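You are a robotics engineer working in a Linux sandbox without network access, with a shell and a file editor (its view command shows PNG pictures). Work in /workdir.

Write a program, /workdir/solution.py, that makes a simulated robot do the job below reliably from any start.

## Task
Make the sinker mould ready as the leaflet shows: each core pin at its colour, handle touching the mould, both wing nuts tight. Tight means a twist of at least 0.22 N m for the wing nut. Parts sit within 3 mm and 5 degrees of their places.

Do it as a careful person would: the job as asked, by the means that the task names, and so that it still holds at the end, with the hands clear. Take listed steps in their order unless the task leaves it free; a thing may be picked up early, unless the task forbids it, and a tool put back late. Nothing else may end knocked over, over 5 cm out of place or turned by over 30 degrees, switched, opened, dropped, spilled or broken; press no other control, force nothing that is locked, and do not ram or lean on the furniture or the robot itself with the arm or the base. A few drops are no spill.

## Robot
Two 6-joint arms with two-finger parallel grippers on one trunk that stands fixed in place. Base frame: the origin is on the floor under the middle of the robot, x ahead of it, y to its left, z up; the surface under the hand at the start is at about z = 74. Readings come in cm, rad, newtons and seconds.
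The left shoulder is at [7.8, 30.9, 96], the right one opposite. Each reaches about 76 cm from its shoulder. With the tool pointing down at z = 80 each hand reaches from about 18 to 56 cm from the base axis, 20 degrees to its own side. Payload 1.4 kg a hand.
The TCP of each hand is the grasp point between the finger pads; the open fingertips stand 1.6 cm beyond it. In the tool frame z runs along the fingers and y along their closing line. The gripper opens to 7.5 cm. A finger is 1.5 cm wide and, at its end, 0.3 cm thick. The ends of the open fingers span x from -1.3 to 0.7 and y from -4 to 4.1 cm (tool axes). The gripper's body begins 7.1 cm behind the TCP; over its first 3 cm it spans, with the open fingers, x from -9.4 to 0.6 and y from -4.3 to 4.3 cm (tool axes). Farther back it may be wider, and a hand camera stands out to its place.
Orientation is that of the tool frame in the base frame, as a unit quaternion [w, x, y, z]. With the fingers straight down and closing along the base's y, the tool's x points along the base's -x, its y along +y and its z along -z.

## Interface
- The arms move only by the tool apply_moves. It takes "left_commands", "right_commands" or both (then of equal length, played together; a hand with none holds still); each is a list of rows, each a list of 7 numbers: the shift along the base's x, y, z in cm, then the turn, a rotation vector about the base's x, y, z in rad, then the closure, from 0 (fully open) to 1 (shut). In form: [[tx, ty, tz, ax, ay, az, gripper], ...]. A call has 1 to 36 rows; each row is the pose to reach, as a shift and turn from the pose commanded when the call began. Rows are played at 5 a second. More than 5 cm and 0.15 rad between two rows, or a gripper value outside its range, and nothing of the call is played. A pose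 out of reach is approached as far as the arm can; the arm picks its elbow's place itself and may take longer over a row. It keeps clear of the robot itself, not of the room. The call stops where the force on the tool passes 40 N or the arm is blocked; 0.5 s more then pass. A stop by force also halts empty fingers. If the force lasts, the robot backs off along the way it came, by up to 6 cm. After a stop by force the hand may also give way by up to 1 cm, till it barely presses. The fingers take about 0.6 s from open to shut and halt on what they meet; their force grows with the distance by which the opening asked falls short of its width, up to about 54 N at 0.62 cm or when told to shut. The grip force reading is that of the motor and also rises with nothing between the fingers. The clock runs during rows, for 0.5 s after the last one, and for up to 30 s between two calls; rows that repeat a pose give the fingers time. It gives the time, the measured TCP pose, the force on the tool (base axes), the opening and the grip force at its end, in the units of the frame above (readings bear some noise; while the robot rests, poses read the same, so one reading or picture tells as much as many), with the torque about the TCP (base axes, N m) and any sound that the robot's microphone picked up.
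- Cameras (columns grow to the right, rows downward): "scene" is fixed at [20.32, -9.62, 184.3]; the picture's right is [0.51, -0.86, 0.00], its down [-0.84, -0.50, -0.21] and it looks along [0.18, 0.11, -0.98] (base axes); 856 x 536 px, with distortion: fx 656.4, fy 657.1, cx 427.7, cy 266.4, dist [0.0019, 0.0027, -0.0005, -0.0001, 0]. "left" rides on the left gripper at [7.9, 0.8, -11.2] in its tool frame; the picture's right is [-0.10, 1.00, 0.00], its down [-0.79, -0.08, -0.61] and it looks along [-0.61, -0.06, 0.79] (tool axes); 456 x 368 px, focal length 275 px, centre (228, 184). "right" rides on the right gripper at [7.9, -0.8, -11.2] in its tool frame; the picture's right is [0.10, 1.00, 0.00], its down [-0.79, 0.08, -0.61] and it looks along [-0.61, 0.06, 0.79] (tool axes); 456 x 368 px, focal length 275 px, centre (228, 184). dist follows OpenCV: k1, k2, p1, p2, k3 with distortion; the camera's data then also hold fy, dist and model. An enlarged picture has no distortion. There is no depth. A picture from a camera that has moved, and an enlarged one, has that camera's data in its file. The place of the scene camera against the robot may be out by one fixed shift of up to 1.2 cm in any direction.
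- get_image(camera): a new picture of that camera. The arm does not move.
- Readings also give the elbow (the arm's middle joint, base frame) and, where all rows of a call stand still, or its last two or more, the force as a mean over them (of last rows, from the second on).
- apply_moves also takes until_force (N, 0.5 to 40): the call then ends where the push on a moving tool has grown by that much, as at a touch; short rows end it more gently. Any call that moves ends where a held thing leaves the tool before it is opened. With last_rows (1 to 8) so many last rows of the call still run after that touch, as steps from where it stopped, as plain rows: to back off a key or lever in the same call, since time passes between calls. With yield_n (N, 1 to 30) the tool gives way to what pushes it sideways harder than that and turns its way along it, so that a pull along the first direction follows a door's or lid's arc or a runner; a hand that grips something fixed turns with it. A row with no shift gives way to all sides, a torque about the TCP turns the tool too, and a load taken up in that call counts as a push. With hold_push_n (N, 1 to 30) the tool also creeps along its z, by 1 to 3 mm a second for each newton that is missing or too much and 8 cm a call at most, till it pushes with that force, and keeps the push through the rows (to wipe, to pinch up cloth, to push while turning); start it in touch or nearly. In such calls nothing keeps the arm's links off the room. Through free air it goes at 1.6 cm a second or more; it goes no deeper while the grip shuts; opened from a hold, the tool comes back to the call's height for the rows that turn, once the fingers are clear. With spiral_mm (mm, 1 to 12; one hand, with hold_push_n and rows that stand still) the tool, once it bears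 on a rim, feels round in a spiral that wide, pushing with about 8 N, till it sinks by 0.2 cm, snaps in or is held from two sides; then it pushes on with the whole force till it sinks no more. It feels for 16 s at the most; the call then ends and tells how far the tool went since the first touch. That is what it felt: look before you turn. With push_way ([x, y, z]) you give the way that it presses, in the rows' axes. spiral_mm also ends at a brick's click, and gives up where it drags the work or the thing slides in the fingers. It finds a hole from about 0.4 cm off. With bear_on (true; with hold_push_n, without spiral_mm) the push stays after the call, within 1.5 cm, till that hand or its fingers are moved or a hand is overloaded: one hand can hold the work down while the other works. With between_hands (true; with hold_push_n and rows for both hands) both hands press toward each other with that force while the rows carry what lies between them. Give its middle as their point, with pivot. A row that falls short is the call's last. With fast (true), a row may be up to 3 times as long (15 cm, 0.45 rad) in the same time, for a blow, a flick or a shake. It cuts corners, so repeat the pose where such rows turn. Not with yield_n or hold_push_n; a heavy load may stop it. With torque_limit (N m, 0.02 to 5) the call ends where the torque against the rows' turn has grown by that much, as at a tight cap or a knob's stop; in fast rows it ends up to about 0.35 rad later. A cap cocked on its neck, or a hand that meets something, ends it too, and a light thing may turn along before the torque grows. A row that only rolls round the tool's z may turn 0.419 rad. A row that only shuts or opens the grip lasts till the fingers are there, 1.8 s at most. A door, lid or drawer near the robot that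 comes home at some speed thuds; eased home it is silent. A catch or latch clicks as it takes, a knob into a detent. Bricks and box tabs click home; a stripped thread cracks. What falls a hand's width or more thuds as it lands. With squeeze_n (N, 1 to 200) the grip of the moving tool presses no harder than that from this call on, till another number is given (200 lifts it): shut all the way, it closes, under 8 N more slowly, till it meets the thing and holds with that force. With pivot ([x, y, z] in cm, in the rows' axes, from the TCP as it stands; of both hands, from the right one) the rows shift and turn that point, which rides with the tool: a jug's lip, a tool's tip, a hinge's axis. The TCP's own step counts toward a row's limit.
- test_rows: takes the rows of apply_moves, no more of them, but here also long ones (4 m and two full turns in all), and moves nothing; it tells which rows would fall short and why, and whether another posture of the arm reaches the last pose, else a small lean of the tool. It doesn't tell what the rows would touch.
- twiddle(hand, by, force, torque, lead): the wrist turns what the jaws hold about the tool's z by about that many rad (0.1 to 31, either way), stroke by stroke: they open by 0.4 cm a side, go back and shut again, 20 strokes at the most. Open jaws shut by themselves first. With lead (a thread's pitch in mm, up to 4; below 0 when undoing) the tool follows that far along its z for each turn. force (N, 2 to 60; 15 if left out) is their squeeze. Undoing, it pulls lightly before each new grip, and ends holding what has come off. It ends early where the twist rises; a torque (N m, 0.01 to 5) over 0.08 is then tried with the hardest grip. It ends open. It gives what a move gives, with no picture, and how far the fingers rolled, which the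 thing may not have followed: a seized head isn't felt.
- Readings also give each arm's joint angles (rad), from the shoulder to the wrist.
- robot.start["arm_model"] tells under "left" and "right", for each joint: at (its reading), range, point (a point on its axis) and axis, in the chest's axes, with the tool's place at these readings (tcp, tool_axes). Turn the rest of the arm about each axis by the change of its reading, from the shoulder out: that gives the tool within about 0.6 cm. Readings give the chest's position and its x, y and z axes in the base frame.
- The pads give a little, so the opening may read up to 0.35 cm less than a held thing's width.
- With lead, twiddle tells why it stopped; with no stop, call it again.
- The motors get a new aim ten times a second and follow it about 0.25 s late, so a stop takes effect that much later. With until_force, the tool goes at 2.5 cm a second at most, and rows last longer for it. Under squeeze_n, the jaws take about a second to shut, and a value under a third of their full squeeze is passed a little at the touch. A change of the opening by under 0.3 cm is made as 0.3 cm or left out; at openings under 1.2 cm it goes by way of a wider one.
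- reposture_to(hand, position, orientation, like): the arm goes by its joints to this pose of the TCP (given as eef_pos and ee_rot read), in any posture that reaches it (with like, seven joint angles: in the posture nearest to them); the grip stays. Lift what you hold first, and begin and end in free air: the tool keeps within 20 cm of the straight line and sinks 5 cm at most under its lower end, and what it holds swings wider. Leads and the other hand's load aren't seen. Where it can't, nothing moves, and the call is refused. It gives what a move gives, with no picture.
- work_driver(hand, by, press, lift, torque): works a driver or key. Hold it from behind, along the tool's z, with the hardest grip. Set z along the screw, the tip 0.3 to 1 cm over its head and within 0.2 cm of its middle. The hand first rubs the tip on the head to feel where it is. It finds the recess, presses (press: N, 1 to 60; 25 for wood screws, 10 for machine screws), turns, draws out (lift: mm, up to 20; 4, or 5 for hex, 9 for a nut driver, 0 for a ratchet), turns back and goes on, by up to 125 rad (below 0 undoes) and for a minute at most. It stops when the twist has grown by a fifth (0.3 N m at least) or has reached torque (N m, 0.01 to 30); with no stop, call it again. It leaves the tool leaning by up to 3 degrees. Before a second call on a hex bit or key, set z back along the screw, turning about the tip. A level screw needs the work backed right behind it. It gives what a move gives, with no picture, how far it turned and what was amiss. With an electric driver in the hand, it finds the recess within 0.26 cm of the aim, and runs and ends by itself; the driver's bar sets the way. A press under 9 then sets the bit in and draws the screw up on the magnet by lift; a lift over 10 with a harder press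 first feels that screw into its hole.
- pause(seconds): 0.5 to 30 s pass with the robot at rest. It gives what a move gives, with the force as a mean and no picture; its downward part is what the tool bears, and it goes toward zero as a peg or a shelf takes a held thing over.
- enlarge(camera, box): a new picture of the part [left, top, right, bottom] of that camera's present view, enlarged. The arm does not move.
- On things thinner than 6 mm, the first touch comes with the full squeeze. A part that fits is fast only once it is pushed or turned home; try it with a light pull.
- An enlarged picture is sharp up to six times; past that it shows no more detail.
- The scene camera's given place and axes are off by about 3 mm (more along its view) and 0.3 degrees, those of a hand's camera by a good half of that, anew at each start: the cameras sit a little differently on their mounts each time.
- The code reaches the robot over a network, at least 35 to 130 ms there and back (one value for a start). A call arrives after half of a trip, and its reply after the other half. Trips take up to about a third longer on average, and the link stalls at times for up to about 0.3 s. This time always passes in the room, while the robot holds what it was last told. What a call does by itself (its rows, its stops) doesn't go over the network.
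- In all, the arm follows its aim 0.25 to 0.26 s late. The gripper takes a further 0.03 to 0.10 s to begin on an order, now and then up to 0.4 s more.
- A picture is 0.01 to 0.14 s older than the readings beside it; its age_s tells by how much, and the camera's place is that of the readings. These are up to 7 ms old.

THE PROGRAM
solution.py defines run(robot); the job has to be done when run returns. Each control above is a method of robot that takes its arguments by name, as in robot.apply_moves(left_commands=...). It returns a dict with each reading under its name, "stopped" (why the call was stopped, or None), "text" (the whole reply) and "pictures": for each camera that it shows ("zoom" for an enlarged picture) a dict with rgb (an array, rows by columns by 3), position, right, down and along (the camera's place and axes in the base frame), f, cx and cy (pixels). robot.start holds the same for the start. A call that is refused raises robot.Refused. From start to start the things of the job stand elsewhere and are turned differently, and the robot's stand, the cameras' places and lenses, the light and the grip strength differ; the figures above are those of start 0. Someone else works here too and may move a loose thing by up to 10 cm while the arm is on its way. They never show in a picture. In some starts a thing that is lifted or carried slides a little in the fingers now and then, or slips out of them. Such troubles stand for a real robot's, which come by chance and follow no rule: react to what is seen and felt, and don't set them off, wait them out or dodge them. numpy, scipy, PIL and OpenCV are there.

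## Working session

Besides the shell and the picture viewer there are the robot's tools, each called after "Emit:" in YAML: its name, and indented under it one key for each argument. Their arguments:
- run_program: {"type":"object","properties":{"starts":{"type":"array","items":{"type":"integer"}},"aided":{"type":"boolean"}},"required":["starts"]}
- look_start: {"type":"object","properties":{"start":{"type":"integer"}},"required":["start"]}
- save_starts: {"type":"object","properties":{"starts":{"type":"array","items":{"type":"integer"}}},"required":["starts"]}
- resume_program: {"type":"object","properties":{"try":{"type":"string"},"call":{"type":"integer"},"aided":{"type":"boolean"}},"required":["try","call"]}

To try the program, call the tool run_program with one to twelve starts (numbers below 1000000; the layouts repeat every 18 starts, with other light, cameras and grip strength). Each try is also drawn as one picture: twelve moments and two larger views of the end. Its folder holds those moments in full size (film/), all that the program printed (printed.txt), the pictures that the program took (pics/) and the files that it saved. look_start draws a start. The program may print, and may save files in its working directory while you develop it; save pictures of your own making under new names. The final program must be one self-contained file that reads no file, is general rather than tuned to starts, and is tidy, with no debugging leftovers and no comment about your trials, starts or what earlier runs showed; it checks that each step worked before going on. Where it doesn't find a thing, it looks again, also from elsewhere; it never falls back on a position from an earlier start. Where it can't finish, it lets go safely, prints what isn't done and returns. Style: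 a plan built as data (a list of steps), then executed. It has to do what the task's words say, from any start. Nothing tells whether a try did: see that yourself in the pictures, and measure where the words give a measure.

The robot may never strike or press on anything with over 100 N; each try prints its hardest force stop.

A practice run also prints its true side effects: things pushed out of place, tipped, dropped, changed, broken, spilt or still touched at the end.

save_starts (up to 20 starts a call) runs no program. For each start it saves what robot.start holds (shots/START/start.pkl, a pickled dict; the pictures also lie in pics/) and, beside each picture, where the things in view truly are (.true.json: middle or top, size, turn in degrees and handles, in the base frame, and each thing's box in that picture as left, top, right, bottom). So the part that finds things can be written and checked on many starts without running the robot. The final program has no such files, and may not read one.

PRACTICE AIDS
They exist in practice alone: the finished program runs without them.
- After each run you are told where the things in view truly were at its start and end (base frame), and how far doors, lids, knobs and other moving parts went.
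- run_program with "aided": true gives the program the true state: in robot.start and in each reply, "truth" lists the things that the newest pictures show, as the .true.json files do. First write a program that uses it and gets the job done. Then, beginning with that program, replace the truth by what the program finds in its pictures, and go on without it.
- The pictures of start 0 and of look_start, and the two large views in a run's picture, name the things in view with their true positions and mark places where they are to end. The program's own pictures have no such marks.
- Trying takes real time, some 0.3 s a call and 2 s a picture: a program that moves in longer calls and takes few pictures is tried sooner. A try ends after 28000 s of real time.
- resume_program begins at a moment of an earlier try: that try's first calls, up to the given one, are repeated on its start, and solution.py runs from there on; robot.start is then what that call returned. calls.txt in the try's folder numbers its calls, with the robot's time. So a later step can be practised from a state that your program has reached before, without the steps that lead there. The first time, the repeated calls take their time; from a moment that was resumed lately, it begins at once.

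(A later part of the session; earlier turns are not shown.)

View /workdir/runs/074_start620/film.png

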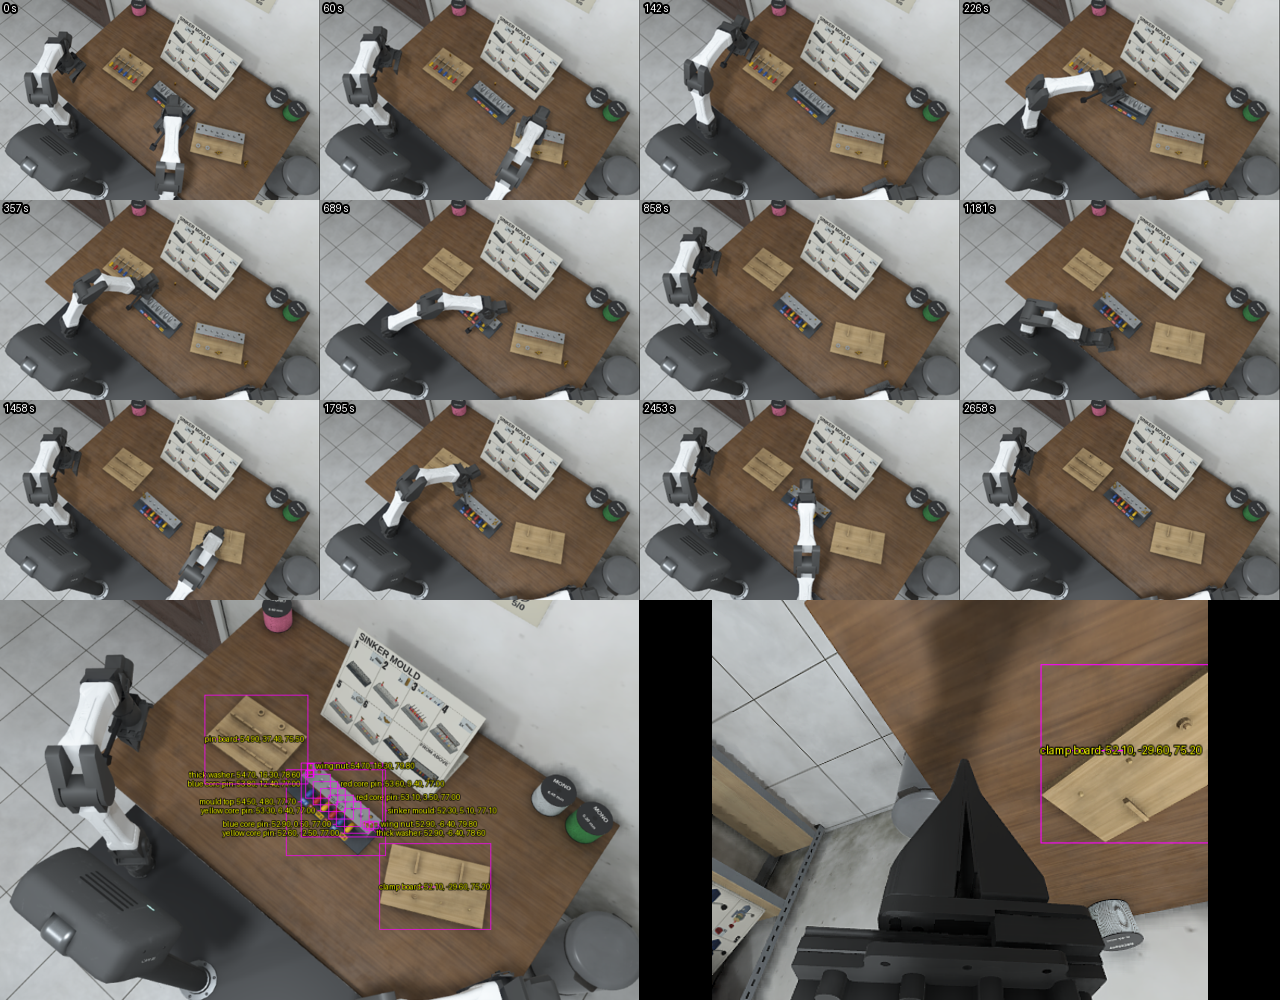

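```bash
cd /workdir/dev; cat p50_cell.py
```

```text
# ---------------------------------------------------------------- arms and their calibration

LOWEST = np.radians([-100, -60, -70, -130, -80, -114])
HIGHEST = np.radians([100, 100, 80, -8, 80, 114])
SPARE = rad(3.5)
STIFFNESS = vec(80, 80, 80, 10, 10, 10)
FRICTION = np.radians([0.9, 1.75, 1.0, 0.72, 0.85, 0.68])
PULSE_GAIN = vec(1.0, 0.9, 0.65, 0.62, 0.65, 0.61)
PULSE_SCATTER = np.radians([0.08, 0.15, 0.2, 0.12, 0.07, 0.08])
BACKLASH = np.radians([0.15, 0.04, 0, 0.08, 0.15, 0.18])
SAG = np.radians([0, 0.07, 0.2, 0.4, 0, 0])
WANDER = rad(0.06)
JAWS, HEAVY = 7.5, 0.2


class Trouble(Exception):
    """A step did not come off."""


class Stopped(Trouble):
    """The robot ended a move early."""


class Belief:
    """A Kalman filter over the errors of both arms and the places of the fixtures."""

    def __init__(self):
        self.x, self.P = np.zeros(0), np.zeros((0, 0))

    def add(self, values, sigma):
        n = len(self.x)
        self.x, self.P = np.r_[self.x, values], np.pad(self.P, (0, len(values)))
        self.P[n:, n:] = np.diag(np.square(sigma))
        return slice(n, len(self.x))

    def fade(self, part, keep, sigma):
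        self.x[part] *= keep
        self.P[part] *= keep
        self.P[:, part] *= keep
        self.loosen(part, sigma * math.sqrt(1 - keep ** 2))

    def loosen(self, part, sigma):
        self.P[part, part] += np.eye(part.stop - part.start) * np.square(sigma)

    def update(self, model, fitted):
        """model() gives where a thing should appear and how that moves with the state; fitted is where it did."""
        soften = np.linalg.inv(np.eye(6) + fitted.information @ spread_of(0.012, 0.04))
        H, pull, before = soften @ fitted.information, soften @ fitted.pull, self.x.copy()
        for _ in range(3):
            T, A = model()
            gain = self.P @ A.T @ np.linalg.inv(np.eye(6) + H @ A @ self.P @ A.T)
            self.x = before + gain @ (H @ (gap(fitted.T, T) + A @ (self.x - before)) + pull)
        P = self.P - gain @ H @ A @ self.P
        self.P = (P + P.T) / 2


def carried(offset):
    """Takes the nudge of a frame to that of a frame fixed to it at this offset."""
    A = np.eye(6)
    A[:3, 3:] = np.cross(np.eye(3), offset).T
    return A


def turned_by(R):
    return np.kron(np.eye(2), R[:3, :3])


class Arm:
    def __init__(self, robot, belief, hand):
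        self.robot, self.belief, self.hand = robot, belief, hand
        self.offset = belief.add(np.zeros(6), np.full(6, rad(2.2)))
        self.sag = belief.add(SAG, 0.4 * SAG + 1e-6)
        self.local = belief.add(np.zeros(6), np.full(6, WANDER))
        self.mount = belief.add(np.zeros(6), [0.18] * 3 + [rad(0.3)] * 3)
        self.closure, self.payload, self.slack = 0.0, 0.0, np.zeros(6)
        self.threshold, self.drag = np.array([FRICTION, FRICTION]), 0.7 * np.array([FRICTION, FRICTION])
        self.q = self.aim = self.wide = None
        self.views, self.seen = [], []  # The pictures of its last look, and the fixtures that showed in them.
        self.failed = []  # Tool frames at which a grasp did not come off.
        self.read(robot.start)
        picture = robot.start['pictures'][hand]
        U, _, V = np.linalg.svd(np.array([picture['right'], picture['down'], picture['along']]).T)
        self.lens = inv(forward(hand, self.q)[0]) @ frame(picture['position'], U @ V)

    # What the readings say.

    def read(self, reply):
        hand, s = self.hand, SIDE[self.hand]
        j, (w, x, y, z) = reply[hand + '_joint angles'], reply[hand + '_ee_rot']
        q = vec(-s * j[0], j[1], j[3] - math.pi / 2, j[4] - math.pi / 2, s * (j[5] - math.pi / 2), -s * j[6])
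        T = frame(reply[hand + '_eef_pos'], Rotation.from_quat([x, y, z, w]).as_matrix())
        J, weight = jacobian(hand, q), 1 / np.repeat([0.005, 0.0008], 3) ** 2
        q = q + np.linalg.solve(J.T @ (J * weight[:, None]) + np.eye(6) / 0.0004 ** 2, J.T @ (weight * gap(T, forward(hand, q)[0])))
        if self.q is not None:
            step = q - self.q
            self.slack = np.clip(self.slack - step, -BACKLASH, BACKLASH)
            self.belief.fade(self.local, math.exp(-math.sqrt(norm(step) / 0.2)), WANDER)
            self.belief.loosen(self.offset, rad(0.02) * math.sqrt(norm(step)))
        self.q, self.width, self.load = q, reply[hand + '_gripper_width'], gravity(hand, q, self.payload)
        self.force, self.torque, self.reply = vec(*reply[hand + '_force']), vec(*reply[hand + '_wrist_torque']), reply
        return reply

    def error(self, load=None):
        x = self.belief.x
        return x[self.offset] + x[self.sag] * (self.load if load is None else load) + x[self.local]

    def tool(self):
        """Where the tool truly is."""
        return forward(self.hand, self.q + self.error() + self.slack)[0]

    def joints_for(self, T):
        """The joint readings at which the tool truly is at T."""
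        q = inverse(self.hand, T)[0]
        return q - self.error(gravity(self.hand, q, self.payload))

    def eye(self):
        """The camera in the tool frame."""
        return nudge(self.lens, self.belief.x[self.mount])

    def camera(self):
        return self.tool() @ self.eye()

    def camera_slope(self):
        """The camera's frame, and its nudge for a change of the belief."""
        tool, A = self.tool(), np.zeros((6, len(self.belief.x)))
        camera = tool @ self.eye()
        J = carried(camera[:3, 3] - tool[:3, 3]) @ jacobian(self.hand, self.q + self.error())
        A[:, self.offset], A[:, self.sag], A[:, self.local], A[:, self.mount] = J, J * self.load, J, turned_by(tool)
        return camera, A

    # Pictures.

    def picture(self):
        self.wide = View(self.robot.get_image(camera=self.hand)['pictures'][self.hand], self.camera())
        return self.wide

    def zoom(self, at, size):
        """An enlarged picture that spans size cm round a point."""
        view = self.wide.moved(self.camera())
        half = view.size * np.clip(size * view.f / norm(at - view.camera[:3, 3]) / view.size[1], 1 / 6, 0.8) / 2
        middle = np.clip(view.project(at), half, view.size - half)
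        reply = self.robot.enlarge(camera=self.hand, box=[int(round(v)) for v in (*(middle - half), *(middle + half))])
        return View(reply['pictures']['zoom'], self.camera())

    def gripper(self):
        return make_gripper(round(self.width, 2)), self.tool()

    def check_mount(self, view):
        """Corrects the camera's place on the hand from where the fingers show."""
        shape, eye = self.gripper()[0], self.eye()
        view = view.moved(eye)

        def model():
            A = np.zeros((6, len(self.belief.x)))
            A[:, self.mount] = -carried(-eye[:3, 3])
            return eye @ inv(self.eye()), A

        A = model()[1]
        fitted = fit([view], shape, np.eye(4), A @ self.belief.P @ A.T + spread_of(0.02, 0.05), start=slide(view, shape, np.eye(4), 8)[0])
        if fitted.quality > 0.6:
            self.belief.update(model, fitted._replace(information=fitted.information / 4, pull=fitted.pull / 4))

    # Motion.

    def offset_for(self, force, torque=(0, 0, 0), q=None):
        """How far the joints are aimed past their places for the tool to exert a force (N) and a torque (N m)."""
        return jacobian(self.hand, self.q if q is None else q).T @ np.r_[np.asarray(force) / 100, torque] / STIFFNESS

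    def holding(self, q):
        """The aim that leaves the joints at rest at q."""
        return q + self.offset_for(EZ * 9.81 * self.payload, q=q) if self.payload else q

    def order(self, control, **arguments):
        try:
            return self.read(control(**arguments))
        except self.robot.Refused as refusal:
            raise Trouble('the robot refused a move: %s' % refusal) from None

    def resync(self):
        """Sets the robot's commanded pose, which can't be read, to a known one. The hand must be in free air."""
        aim = np.clip(self.holding(self.q), LOWEST, HIGHEST)
        T = forward(self.hand, aim)[0]
        x, y, z, w = Rotation.from_matrix(T[:3, :3]).as_quat()
        self.order(self.robot.reposture_to, hand=self.hand, position=T[:3, 3].tolist(), orientation=[w, x, y, z])
        self.aim = aim

    def aim_here(self):
        """Takes the strain off the joints."""
        self.play([self.holding(self.q)])

    def spaced(self, path, shift, turn):
        """The joint angles that follow the path's first, with more put between where a step is longer than so."""
        steps = []
        for a, b in zip(path, path[1:]):
            way = gap(forward(self.hand, b)[0], forward(self.hand, a)[0])
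            n = int(max(norm(way[:3]) / shift, norm(way[3:]) / turn, abs(b - a).max() / turn)) + 1
            steps += [a + (b - a) * (i + 1) / n for i in range(n)]
        return steps

    def play(self, aims, **options):
        """Plays joint aims as rows. After a stop the commanded pose is taken to be where the arm is."""
        aims = np.clip(aims, LOWEST - SPARE, HIGHEST + SPARE)
        aims = self.spaced([self.aim, *aims], *((4.5, 0.14) if options else (14, 0.42)))
        for first in range(0, len(aims), 36):
            origin, part = forward(self.hand, self.aim)[0], aims[first:first + 36]
            rows = [[*gap(forward(self.hand, aim)[0], origin).tolist(), float(self.closure)] for aim in part]
            reply = self.order(self.robot.apply_moves, **{self.hand + '_commands': rows}, fast=not options, **options)
            self.aim = self.q if reply['stopped'] else part[-1]
            if reply['stopped']:
                raise Stopped(reply['stopped'])
            if 'out of reach' in reply['text']:
                self.resync()
                raise Stopped('the %s arm fell short of its pose' % self.hand)

    def follow(self, path, free=True, **options):
        """Goes through joint angles, leading each joint by its friction, which it learns while it is free."""
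        aims, last = [], self.q
        for q in path:
            pace = np.clip((q - last) / rad(0.25), -1, 1)
            way = (pace > 0).astype(int)
            aims.append(self.holding(q) + pace * self.drag[way, range(6)])
            last = q
        self.play(aims + [aims[-1]] * 2 + [self.holding(last)], **options)
        if free:
            self.drag[way, range(6)] += 0.3 * pace * np.clip(last - self.q, -rad(0.6), rad(0.6))
            self.drag = np.clip(self.drag, 0, 1.5 * FRICTION)

    def line_to(self, T, pace=1.2, free=True):
        """A straight move of the tool."""
        start = self.tool()
        way = gap(T, start)
        n = int(max(norm(way[:3]) / pace, norm(way[3:]) / (0.05 * pace))) + 1
        self.follow([self.joints_for(nudge(start, way * (i + 1) / n)) for i in range(n)], free)

    def swing_to(self, *frames):
        """A move by the joints through these tool frames, slower with a heavy thing."""
        pace = 0.5 if self.payload > HEAVY else 1.0
        path = [self.q] + self.spaced([self.q] + [self.joints_for(T) for T in frames], 3.5 * pace, 0.13 * pace)
        self.follow(path[1:-1] + [0.3 * path[-2] + 0.7 * path[-1], path[-1]])

    def pulse(self, step):
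        """Makes the joints slip by small steps, and learns how much of a push that takes."""
        before, moving, way = self.q, abs(step) > 1e-6, (step > 0).astype(int)
        push = np.sign(step) * (self.threshold[way, range(6)] + np.minimum(abs(step) / PULSE_GAIN, abs(step) + rad(0.8)))
        self.play([self.holding(before) + push * moving] * 2 + [self.holding(before + step)])
        short = np.clip((step - (self.q - before)) * np.sign(step), -rad(0.4), rad(0.4))
        self.threshold[way, range(6)] += 0.35 * short * moving
        self.threshold = np.clip(self.threshold, 0.45 * FRICTION, 1.6 * FRICTION)

    def descent(self, point):
        """The way a point of the tool goes when the shoulder alone lowers the arm."""
        tool, axes = forward(self.hand, self.q + self.error())
        return unit(np.cross(axes[1][1], apply(tool, point) - axes[1][0]))

    def settle(self, T, point=(0, 0, 0), across=0.1, along=0.2, turn=1.5, way=EZ, tries=8):
        """Pulses till a point of the tool is where T puts it, within tolerances across and along a way (cm) and in
        its turn (degrees). Tells how many pulses that took."""
        scale = np.diag(1 / np.r_[across, across, along, np.ones(3) * np.radians(turn)])
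        scale[:3, :3] = scale[:3, :3] @ turn_between(way, EZ * np.sign(way[2]))
        for attempt in range(tries + 1):
            tool = self.tool()
            miss = scale @ np.r_[apply(T, point) - apply(tool, point), gap(T, tool)[3:]]
            if max(norm(miss[:2]), abs(miss[2:]).max()) < 1 or attempt == tries:
                return attempt
            J = scale @ carried(tool[:3, :3] @ vec(*point)) @ jacobian(self.hand, self.q + self.error())
            size, options = (J ** 2).sum(0), []
            for use in itertools.product((0, 1), repeat=6):
                K = J * use
                step = np.linalg.solve(K.T @ K + np.diag(0.002 * size + 100), K.T @ miss)
                scatter = size @ (use * (PULSE_SCATTER + 0.1 * abs(step)) ** 2)
                options.append((norm(miss - K @ step) ** 2 + scatter + 1e3 * (not any(use)), step))
            step = min(options, key=lambda option: option[0])[1]
            self.pulse(step + (np.sign(step) * BACKLASH + self.slack) * (abs(step) > 1e-6))

    def feel(self, force, sweep=0.0):
        """Bears down lightly (N), while the wrist wiggles round by up to sweep degrees."""
        base, push = self.holding(self.q), self.offset_for(-EZ * force)
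        aims = [base + push * t + vec(0, self.drag[1, 1], 0, 0, 0, 0) for t in (0.3, 0.6, 1, 1)]
        for k in range(30 if sweep else 0):
            way = vec(0, 0, 0, math.cos(k * math.pi / 3), math.sin(k * math.pi / 3), 0)
            swing = way * rad(sweep) * min(1, k / 12) + np.clip(3 * way, -1, 1) * self.drag.mean(0)
            aims.append(aims[3] + swing * min(1, (30 - k) / 14))
        self.play(aims + [aims[3]] * 2)

    def haul(self, way):
        """A level move against an unknown load, with a force that grows for as long as the tool lags."""
        start, ahead, force, gone = self.tool(), unit(way), 0.0, 0.0
        for _ in range(int(2 * norm(way)) + 22):
            if gone > norm(way) - 0.4 or force > 28:
                break
            goal = min(gone + 0.9, norm(way))
            q = self.joints_for(shifted(start, goal * ahead))
            aim = q + self.offset_for(force * ahead, q=q) + np.clip((q - self.q) / rad(0.25), -1, 1) * self.drag.mean(0)
            self.play([self.aim + (aim - self.aim) * t for t in (0.35, 0.7, 1, 1)])
            gone = ahead @ gap(self.tool(), start)[:3]
            force += (goal - gone) * (3 if force < 10 else 1.2)
        self.play([(self.aim + self.q) / 2, self.q])

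    def push(self, force, torque=(0, 0, 0)):
        """Builds up a force (N) and a torque (N m) with the tool."""
        base, push = self.holding(self.q), self.offset_for(force, torque)
        base = base + np.sign(push) * self.drag.mean(0) * (abs(push) > rad(0.1))
        self.play([base + push * t for t in (0.2, 0.4, 0.6, 0.8, 1, 1, 1)])

    def rock(self, sway):
        """Adds a force (N) to and fro to that which the tool exerts, to ease what friction holds."""
        base = self.aim
        self.play([base + self.offset_for(sway * way) for way in (0.5, 1, 1, -1, -1) + (1, 1, -1, -1) * 4] + [base] * 2)

    def grip(self, width):
        self.closure = float(np.clip(1 - width / JAWS, 0, 1))
        self.play([self.aim] * 3)
```

```bash
cd /workdir/dev; cat p90_hands.py; cat sheet.py
```

```text
# ---------------------------------------------------------------- picking up and putting down

SLIP = spread_of((0.3, 0.03, 0.3), (1.5, 9, 3))
PRESS = 12.0


class Astray(Trouble):
    """A part does not lie as it was thought to."""


class Hands(Bench):
    """Moves parts about."""

    def __init__(self, robot):
        super().__init__(robot)
        self.span, self.wobble = 0.0, None

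    def free_spots(self, part):
        """Up to three places on the table with room for the part and the fingers: in the middle and to each side."""
        grid = np.array([(x, y, TABLE) for x in range(28, 44, 2) for y in range(-36, 37, 3)], float)
        room = min(part.shape.radius + 3.5, 9)
        for shape, T in self.obstacles(part):
            grid = grid[shape.distances(T, grid + 0.5 * EZ, room) >= room]
        return [min(grid, key=lambda spot: norm(spot[:2] - (32, y))) for y in (0, 18, -18) if len(grid)]

    def plan_route(self, name, seats):
        """The loose part of this name that is easiest to bring to one of the seats, and its route."""
        arms, best = list(self.arms.values()), (None, None)
        for stops in (0, 1, 2):
            for part in self.loose(name) if best[1] is None or (stops == 1 and best[1].cost > STOP + 2) else []:
                bound = best[1].cost if best[1] else math.inf
                route = best_route(arms, part.kind, part.T, seats, self.free_spots(part), self.obstacles(part), stops, bound)
                best = (part, route) if route else best
        if best[1] is None:
            raise Trouble('neither arm can bring the %s to its place' % name)
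        return best

    def fetch(self, name, seats):
        """Takes up a part of this name so that it can be brought to one of the seats, and gives that move.

        On the way the part may be put on the table, to be stood up or left to the other arm."""
        for _ in range(4):
            if not self.loose(name):
                self.hunt(name, self.last_seen, 1)
            if not self.loose(name):
                raise Trouble('a %s could not be found' % name)
            part, route = self.plan_route(name, seats)
            self.pick(part, route.move)
            if route.stop is None:
                return route.move
            self.set_down(route.move.arm, route.move.goal, route.move.release, route.stop)
        raise Trouble('the %s does not lie as it should' % name)

    def grasp(self, part, move):
        """Shuts the fingers on the part as the move says."""
        arm, held = move.arm, inv(move.pick) @ part.T
        out = way_out(move.pick)
        clear = (apply(part.T, part.shape.points) @ out).max() - (apply(move.pick, arm.gripper()[0].points) @ out).min() + 0.4
        arm.closure = 1 - move.opening / JAWS
        arm.failed.append(move.pick)
        self.travel(arm, shifted(move.pick, max(HOVER, clear + 1) * out))
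        for height, across, along in ((clear, 0.1, 0.3), (0.35, 0.25, 0.2), (0, 0.1, 0.1)):
            self.look(arm)
            if not self.observe(arm, part, 0.9 if height == clear else 0.3) and not part.confirmed:
                raise Astray('the %s is not where it was' % part.name)
            target = part.T @ inv(held)
            if clearance(target, move.opening, self.obstacles(part)) < -0.25:
                raise Trouble('there is no room for the fingers at the %s' % part.name)
            if height:
                arm.line_to(shifted(target, height * out), 0.8)
            arm.settle(shifted(target, height * out), EZ, across, along, 2.5)
        for height in (0.1, 0.2):  # Fingertips that drag on something come again from above.
            if norm(apply(target, EZ) - apply(arm.tool(), EZ)) > 0.25 + height:
                arm.line_to(shifted(target, 0.7 * out), 0.5, free=False)
                arm.settle(shifted(target, height * out), EZ, 0.1, 0.1, 2.5)
        if norm(apply(target, EZ) - apply(arm.tool(), EZ)) > 0.6:
            raise Trouble('the fingers cannot get to the %s' % part.name)
        arm.grip(0)
        if not -0.45 < arm.width - move.width < 0.25:
            width = arm.width
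            self.let_go(arm, move.opening)
            raise Astray('the fingers closed to %.1f cm on the %s' % (width, part.name))
        arm.failed.pop()
        self.holding, self.held, self.span = part, self.gripped(inv(arm.tool()) @ part.T, held), move.width
        part.confirmed = False
        self.wobble = spread_of((0.08, 0.03, 0.08), (1, 3, 2))

    def pick(self, part, move):
        arm = move.arm
        try:
            self.grasp(part, move)
        except Astray:
            self.refind(part)
            raise
        if part.name == 'top':
            self.top_is_off()
        arm.payload = part.kind.mass
        arm.line_to(shifted(arm.tool(), HOVER * EZ), 0.7, free=False)
        self.look(arm)
        self.check_hold(arm)

    @staticmethod
    def gripped(before, planned):
        """Where the closing fingers bring a part: it keeps its place along their faces."""
        miss = gap(before, planned)
        return nudge(planned, miss * (1, 0, 1, 0, 1, 0))

    def check_hold(self, arm):
        """Measures how the part sits in the hand."""
        part, tool = self.holding, arm.tool()
        part.put(part.anchor, tool @ self.held, part.spread)
        if arm.width < 0.4 * self.span:
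            raise Trouble('the %s has left the fingers' % part.name)
        view, others = self.close_up(arm, part)[0].moved(arm.eye()), [(shape, inv(tool) @ T) for shape, T in self.in_view(arm, part)]
        firm = sight(view, others, part.shape, self.held, self.wobble + spread_of(0.01, 0.2))
        slid = sight(view, others, part.shape, self.held, self.wobble + SLIP, 0.8)
        seen = slid if slid.quality > firm.quality + 0.08 else firm
        if seen.quality < 0.25:
            raise Trouble('the %s has shifted in the fingers' % part.name)
        sightline = unit(apply(self.held, part.shape.solids[0].middle) - arm.eye()[:3, 3])
        if seen is firm and part.shape.radius < 3:  # The size of a small part tells its distance worse than the grasp did.
            seen = seen._replace(T=shifted(seen.T, sightline * (sightline @ gap(self.held, seen.T)[:3])))
        self.held, self.wobble = seen.T, seen.spread

    def let_go(self, arm, opening):
        """Opens the fingers and draws them off."""
        if self.holding:
            T = arm.tool() @ self.held
            self.holding.put(self.nearest_fixture(T[:3, 3]), T, spread_of(0.25, 6))
        self.holding, arm.payload = None, 0.0
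        arm.aim_here()
        arm.grip(opening)
        arm.line_to(shifted(arm.tool(), HOVER * way_out(arm.tool())), 0.8, free=False)
        arm.resync()

    def set_down(self, arm, goal, opening, stop):
        """Puts the part on the table at a goal frame, and sees whether it comes to lie at the stop."""
        part = self.holding
        self.travel(arm, shifted(goal @ inv(self.held), 2 * EZ))
        self.look(arm)
        self.check_hold(arm)
        target = shifted(goal @ inv(self.held), 0.2 * EZ)
        arm.line_to(shifted(target, 0.2 * EZ), 0.5)
        arm.settle(target, self.held[:3, 3], 0.4, 0.15, 2)
        arm.feel(1.5)
        stop = shifted(stop, ((arm.tool() @ self.held)[:3, 3] - goal[:3, 3]) * (1, 1, 0))
        self.let_go(arm, opening + 0.8)
        part.put(part.anchor, stop, spread_of((0.5, 0.5, 0.1), (3, 3, 12)))
        self.look(arm)
        if not self.observe(arm, part, 1.2):
            self.refind(part)

    def put_aside(self, arm):
        """Gets rid of the part in the hand, on a free piece of the table."""
        part, kind = self.holding, self.holding.kind
        for rest in kind.rests:
            for spot in sorted(self.free_spots(part), key=lambda spot: norm(spot - shoulder(arm.hand))):
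                goals = set_downs(kind, rest, spot, arm.tool() @ self.held, self.held)
                _, goal, opening = placings(arm, self.held, goals, self.span, self.obstacles())
                if goal is not None:
                    return self.set_down(arm, goal, opening, at_rest(kind, rest, goal, spot))
        goal = standing(part.shape, DOWN @ self.held[:3, :3], self.free_spots(part)[0])
        self.set_down(arm, goal, self.span + 1.4, goal)

    def comes_up(self, arm):
        """Lifts the part in the hand, unless it is on a seat or a stud. If it is caught, the hand goes back. Tells whether it came."""
        start, (x, y, z) = arm.tool(), self.placed(arm)[:3, 3]
        axes = [vec(0, 0, 0)] if self.holding.name == 'top' else STUDS.values()
        if self.holding.home or (z < STUD_TOP - 0.2 and any(norm(axis[:2] - (x, y)) < 0.4 for axis in axes)):
            return False
        arm.line_to(shifted(start, HOVER * EZ), 0.5, free=False)
        if arm.tool()[2, 3] > start[2, 3] + 1:
            return True
        arm.line_to(start, 0.5, free=False)
        return False

    def free_hand(self, arm, patience):
        """Empties the hand: on the table while there is patience and the part comes along, else where it is."""
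        if self.holding and arm.width > 0.4 * self.span and patience and self.comes_up(arm):
            arm.resync()
            self.put_aside(arm)
        else:
            self.let_go(arm, max(arm.width + 1.4 * (arm.closure == 1), (1 - arm.closure) * JAWS))

    def recover(self):
        """Brings the hand clear and empty after trouble, and finds the part that it held."""
        part = self.holding
        for patience in (2, 1, 0) if self.active else ():
            with contextlib.suppress(Trouble):
                self.free_hand(self.active, patience)
                break
        if part in self.parts and not part.home:
            with contextlib.suppress(Trouble):
                self.refind(part)

    # Work at the mould. Frames and points are in the mould's frame here.

    def placed(self, arm):
        """The held part's frame."""
        return inv(self.mould.T) @ arm.tool() @ self.held

    def watch(self, arm, point):
        """Measures the mould round one of its points, and the part in the hand. Tells whether the mould showed."""
        seen = self.look(arm, (apply(self.mould.T, point), 9))
        self.check_hold(arm)
        return self.mould in seen

    def align(self, arm, goal, point, height, across, turn):
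        """Brings the part so high over its goal that lowering the shoulder will land it there.

        point is the point at which that counts most; across (cm) and turn (degrees) are the tolerances."""
        pulses = blind = 0
        for _ in range(5):
            blind = 0 if self.watch(arm, point) else blind + 1
            if blind > 2:
                raise Trouble('the mould is not where it was')
            tip = apply(self.held @ inv(goal), point)
            way = arm.descent(tip)
            target = shifted(self.mould.T @ goal @ inv(self.held), way * height / way[2])
            miss = gap(target, arm.tool())
            if norm(miss[:3]) > 1.1 or miss[2] > 0.5 * height or pulses == 8:
                arm.line_to(shifted(target, 0.4 * EZ), 0.6, free=miss[2] < 0)
            pulses = arm.settle(target, tip, across, 0.16, turn, way)
            if norm(miss[:3]) < 0.4 and not pulses:
                return

    def touched(self, arm, point, sunk):
        """The part has come down on a surface that it seems to be so far under: it must be nearer to the camera."""
        sightline = unit(apply(inv(arm.tool()) @ self.mould.T, point) - arm.eye()[:3, 3])
        rise = -(arm.tool()[:3, :3] @ sightline)[2]
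        self.held = shifted(self.held, sightline * float(np.clip(-sunk * rise / (rise ** 2 + 0.01), -0.5, 0.5)))

    def lower(self, arm, top, bottom):
        """Lets the part come down to a height at which it may touch, and wiggles it on toward a lower one."""
        for force in (2, 3, 4):
            arm.feel(force)
            if self.placed(arm)[2, 3] < top + 0.15:
                break
        start = self.placed(arm)
        for _ in range(4):
            before = self.placed(arm)
            if before[2, 3] < bottom or norm(gap(before, start)[:2]) > 0.35:
                return
            arm.feel(2, 2.5)
            if before[2, 3] - self.placed(arm)[2, 3] < 0.1:
                return

    def engage(self, arm, entry, point, depth, approach):
        """Lowers the part from its entry pose into a hole or over a stud, by depth or more."""
        for attempt in range(10):
            aside = 0.07 * (attempt > 2) * vec(math.cos(2.4 * attempt), math.sin(2.4 * attempt), 0)
            self.align(arm, shifted(entry, aside), point + aside, *approach)
            with contextlib.suppress(Stopped):
                self.lower(arm, entry[2, 3], entry[2, 3] - depth)
            self.watch(arm, point)
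            miss = apply(self.placed(arm) @ inv(entry), point) - point
            sunk = entry[2, 3] - self.placed(arm)[2, 3]
            if sunk > depth - 0.15 and norm(miss[:2]) < 0.45:
                return
            if norm(miss[:2]) < 0.45:
                self.touched(arm, point, sunk)
            else:
                arm.line_to(shifted(arm.tool(), (max(sunk, 0) + 0.8) * EZ), 0.6, free=False)
        raise Trouble('the %s would not go on' % self.holding.name)

    def sink(self, arm, goal):
        """Lowers the top on its studs till it is at its goal or goes no farther, bearing it rearward past the pins' handles."""
        for _ in range(8):
            left = self.placed(arm)[2, 3] - goal[2, 3]
            if left < 0.15:
                return
            arm.line_to(self.mould.T @ shifted(goal, vec(0, 0.5, max(0.0, left - 0.7))) @ inv(self.held), 0.2, free=False)
            if self.placed(arm)[2, 3] - goal[2, 3] > left - 0.15:
                arm.push(self.mould.T[:3, :3] @ vec(0, 4, -1))
                arm.feel(3, 2)
                if self.placed(arm)[2, 3] - goal[2, 3] > left - 0.15:
                    return

    def press(self, point):
        """Presses down on a point of the top with the shut fingertips; at the front also rearward, off the pins' handles."""
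        at = apply(self.mould.T, point)
        options = [(arm, tool_for(at, spin[:3, 1], rad(lean), 0)) for arm in self.arms.values() for spin in SPINS for lean in range(0, 47, 9)]
        cost, arm, T = min(((strain(arm, T) + (arm is not self.active) + abs(inverse(arm.hand, T)[0][5]), arm, T) for arm, T in options
                            if clearance(shifted(T, 0.6 * EZ), 0, self.obstacles()) > 0.3), key=lambda option: option[0])
        if cost == math.inf:
            raise Trouble('neither arm can press there')
        arm.closure = 1.0
        self.travel(arm, shifted(T, 2.5 * EZ))
        self.look(arm)
        arm.line_to(shifted(T, apply(self.mould.T, point) - at + 0.5 * EZ), 0.5)
        with contextlib.suppress(Stopped):
            arm.feel(PRESS / 3)
            arm.push(self.mould.T[:3, :3] @ vec(0, max(0.0, -2.5 * point[1]), -PRESS))
            arm.rock(self.mould.T[:3, 0] * PRESS / 2)
        arm.aim_here()
        arm.line_to(shifted(arm.tool(), HOVER * EZ), 0.8, free=False)
        arm.resync()
        return arm
"sheet.py try t0 t1 n [scale] [kind]: n pictures between two robot times"
import glob,cv2,sys,os,numpy as np
d=sorted(glob.glob(f"/workdir/runs/{sys.argv[1]}*"))[0];calls=[l.split() for l in open(d+'/calls.txt')]
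P=sorted((f for f in glob.glob(d+'/pics/*.png') if '/000_' not in f),key=lambda f:int(os.path.basename(f).split('_')[0]))
C=[c for c in calls if c[-1] in('get_image','enlarge')][-len(P):]
t0,t1,n=map(float,sys.argv[2:5]);k=float(sys.argv[5]) if len(sys.argv)>5 else .5;kind=sys.argv[6] if len(sys.argv)>6 else 'get_image'
S=[(c,p) for c,p in zip(C,P) if t0<=float(c[1])<=t1 and (c[-1]==kind or kind=='all')];print(len(S))
S=[S[int(i)] for i in np.linspace(0,len(S)-1,min(int(n),len(S)))];ims=[]
for c,p in S:
    im=cv2.resize(cv2.imread(p),(int(456*k),int(368*k)),interpolation=cv2.INTER_AREA);cv2.putText(im,f'{c[0]} {c[1]}s',(3,12),0,.42,(0,255,255),1);ims.append(im)
w=int(4/k)
while len(ims)%w:ims.append(ims[0]*0)
cv2.imwrite('/tmp/m.png',np.vstack([np.hstack(ims[i:i+w]) for i in range(0,len(ims),w)]))
```

```bash
cd /workdir/dev; python sheet.py 074_start620 1040 1460 40 0.5 get_image; sed -n 930,1000p ../runs/074_start620/calls.txt | tr '\n' ';'
```

```text
61
930 1149.0 s apply_moves;931 1150.4 s apply_moves;932 1152.6 s apply_moves;933 1153.4 s reposture_to;934 1153.5 s get_image;935 1153.7 s enlarge;936 1162.3 s apply_moves;937 1163.1 s reposture_to;938 1167.9 s apply_moves;939 1168.0 s get_image;940 1168.2 s enlarge;941 1169.8 s apply_moves;942 1169.9 s get_image;943 1170.0 s enlarge;944 1171.7 s apply_moves;945 1172.9 s apply_moves;946 1174.1 s apply_moves;947 1175.3 s apply_moves;948 1175.4 s get_image;949 1175.6 s enlarge;950 1176.8 s apply_moves;951 1177.6 s apply_moves;952 1178.8 s apply_moves;953 1181.0 s apply_moves;954 1181.8 s reposture_to;955 1181.9 s get_image;956 1182.0 s enlarge;957 1186.0 s apply_moves;958 1186.1 s get_image;959 1186.3 s enlarge;960 1193.6 s apply_moves;961 1194.5 s reposture_to;962 1195.3 s apply_moves;963 1196.5 s apply_moves;964 1198.7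 s apply_moves;965 1199.5 s reposture_to;966 1202.9 s apply_moves;967 1203.0 s get_image;968 1206.3 s apply_moves;969 1206.4 s get_image;970 1209.5 s apply_moves;971 1210.3 s reposture_to;972 1213.3 s apply_moves;973 1213.4 s get_image;974 1213.6 s get_image;975 1213.7 s enlarge;976 1216.7 s apply_moves;977 1216.8 s get_image;978 1217.0 s enlarge;979 1225.0 s apply_moves;980 1225.8 s apply_moves;981 1227.0 s apply_moves;982 1229.4 s apply_moves;983 1230.2 s reposture_to;984 1230.3 s get_image;985 1230.4 s enlarge;986 1234.9 s apply_moves;987 1235.0 s get_image;988 1235.2 s enlarge;989 1243.1 s apply_moves;990 1243.9 s reposture_to;991 1248.7 s apply_moves;992 1248.8 s get_image;993 1248.9 s enlarge;994 1250.8 s apply_moves;995 1252.0 s apply_moves;996 1252.1 s get_image;997 1252.2 s enlarge;998 1253.9 s apply_moves;999 1254.0 s get_image;1000 1254.1 s enlarge;
```

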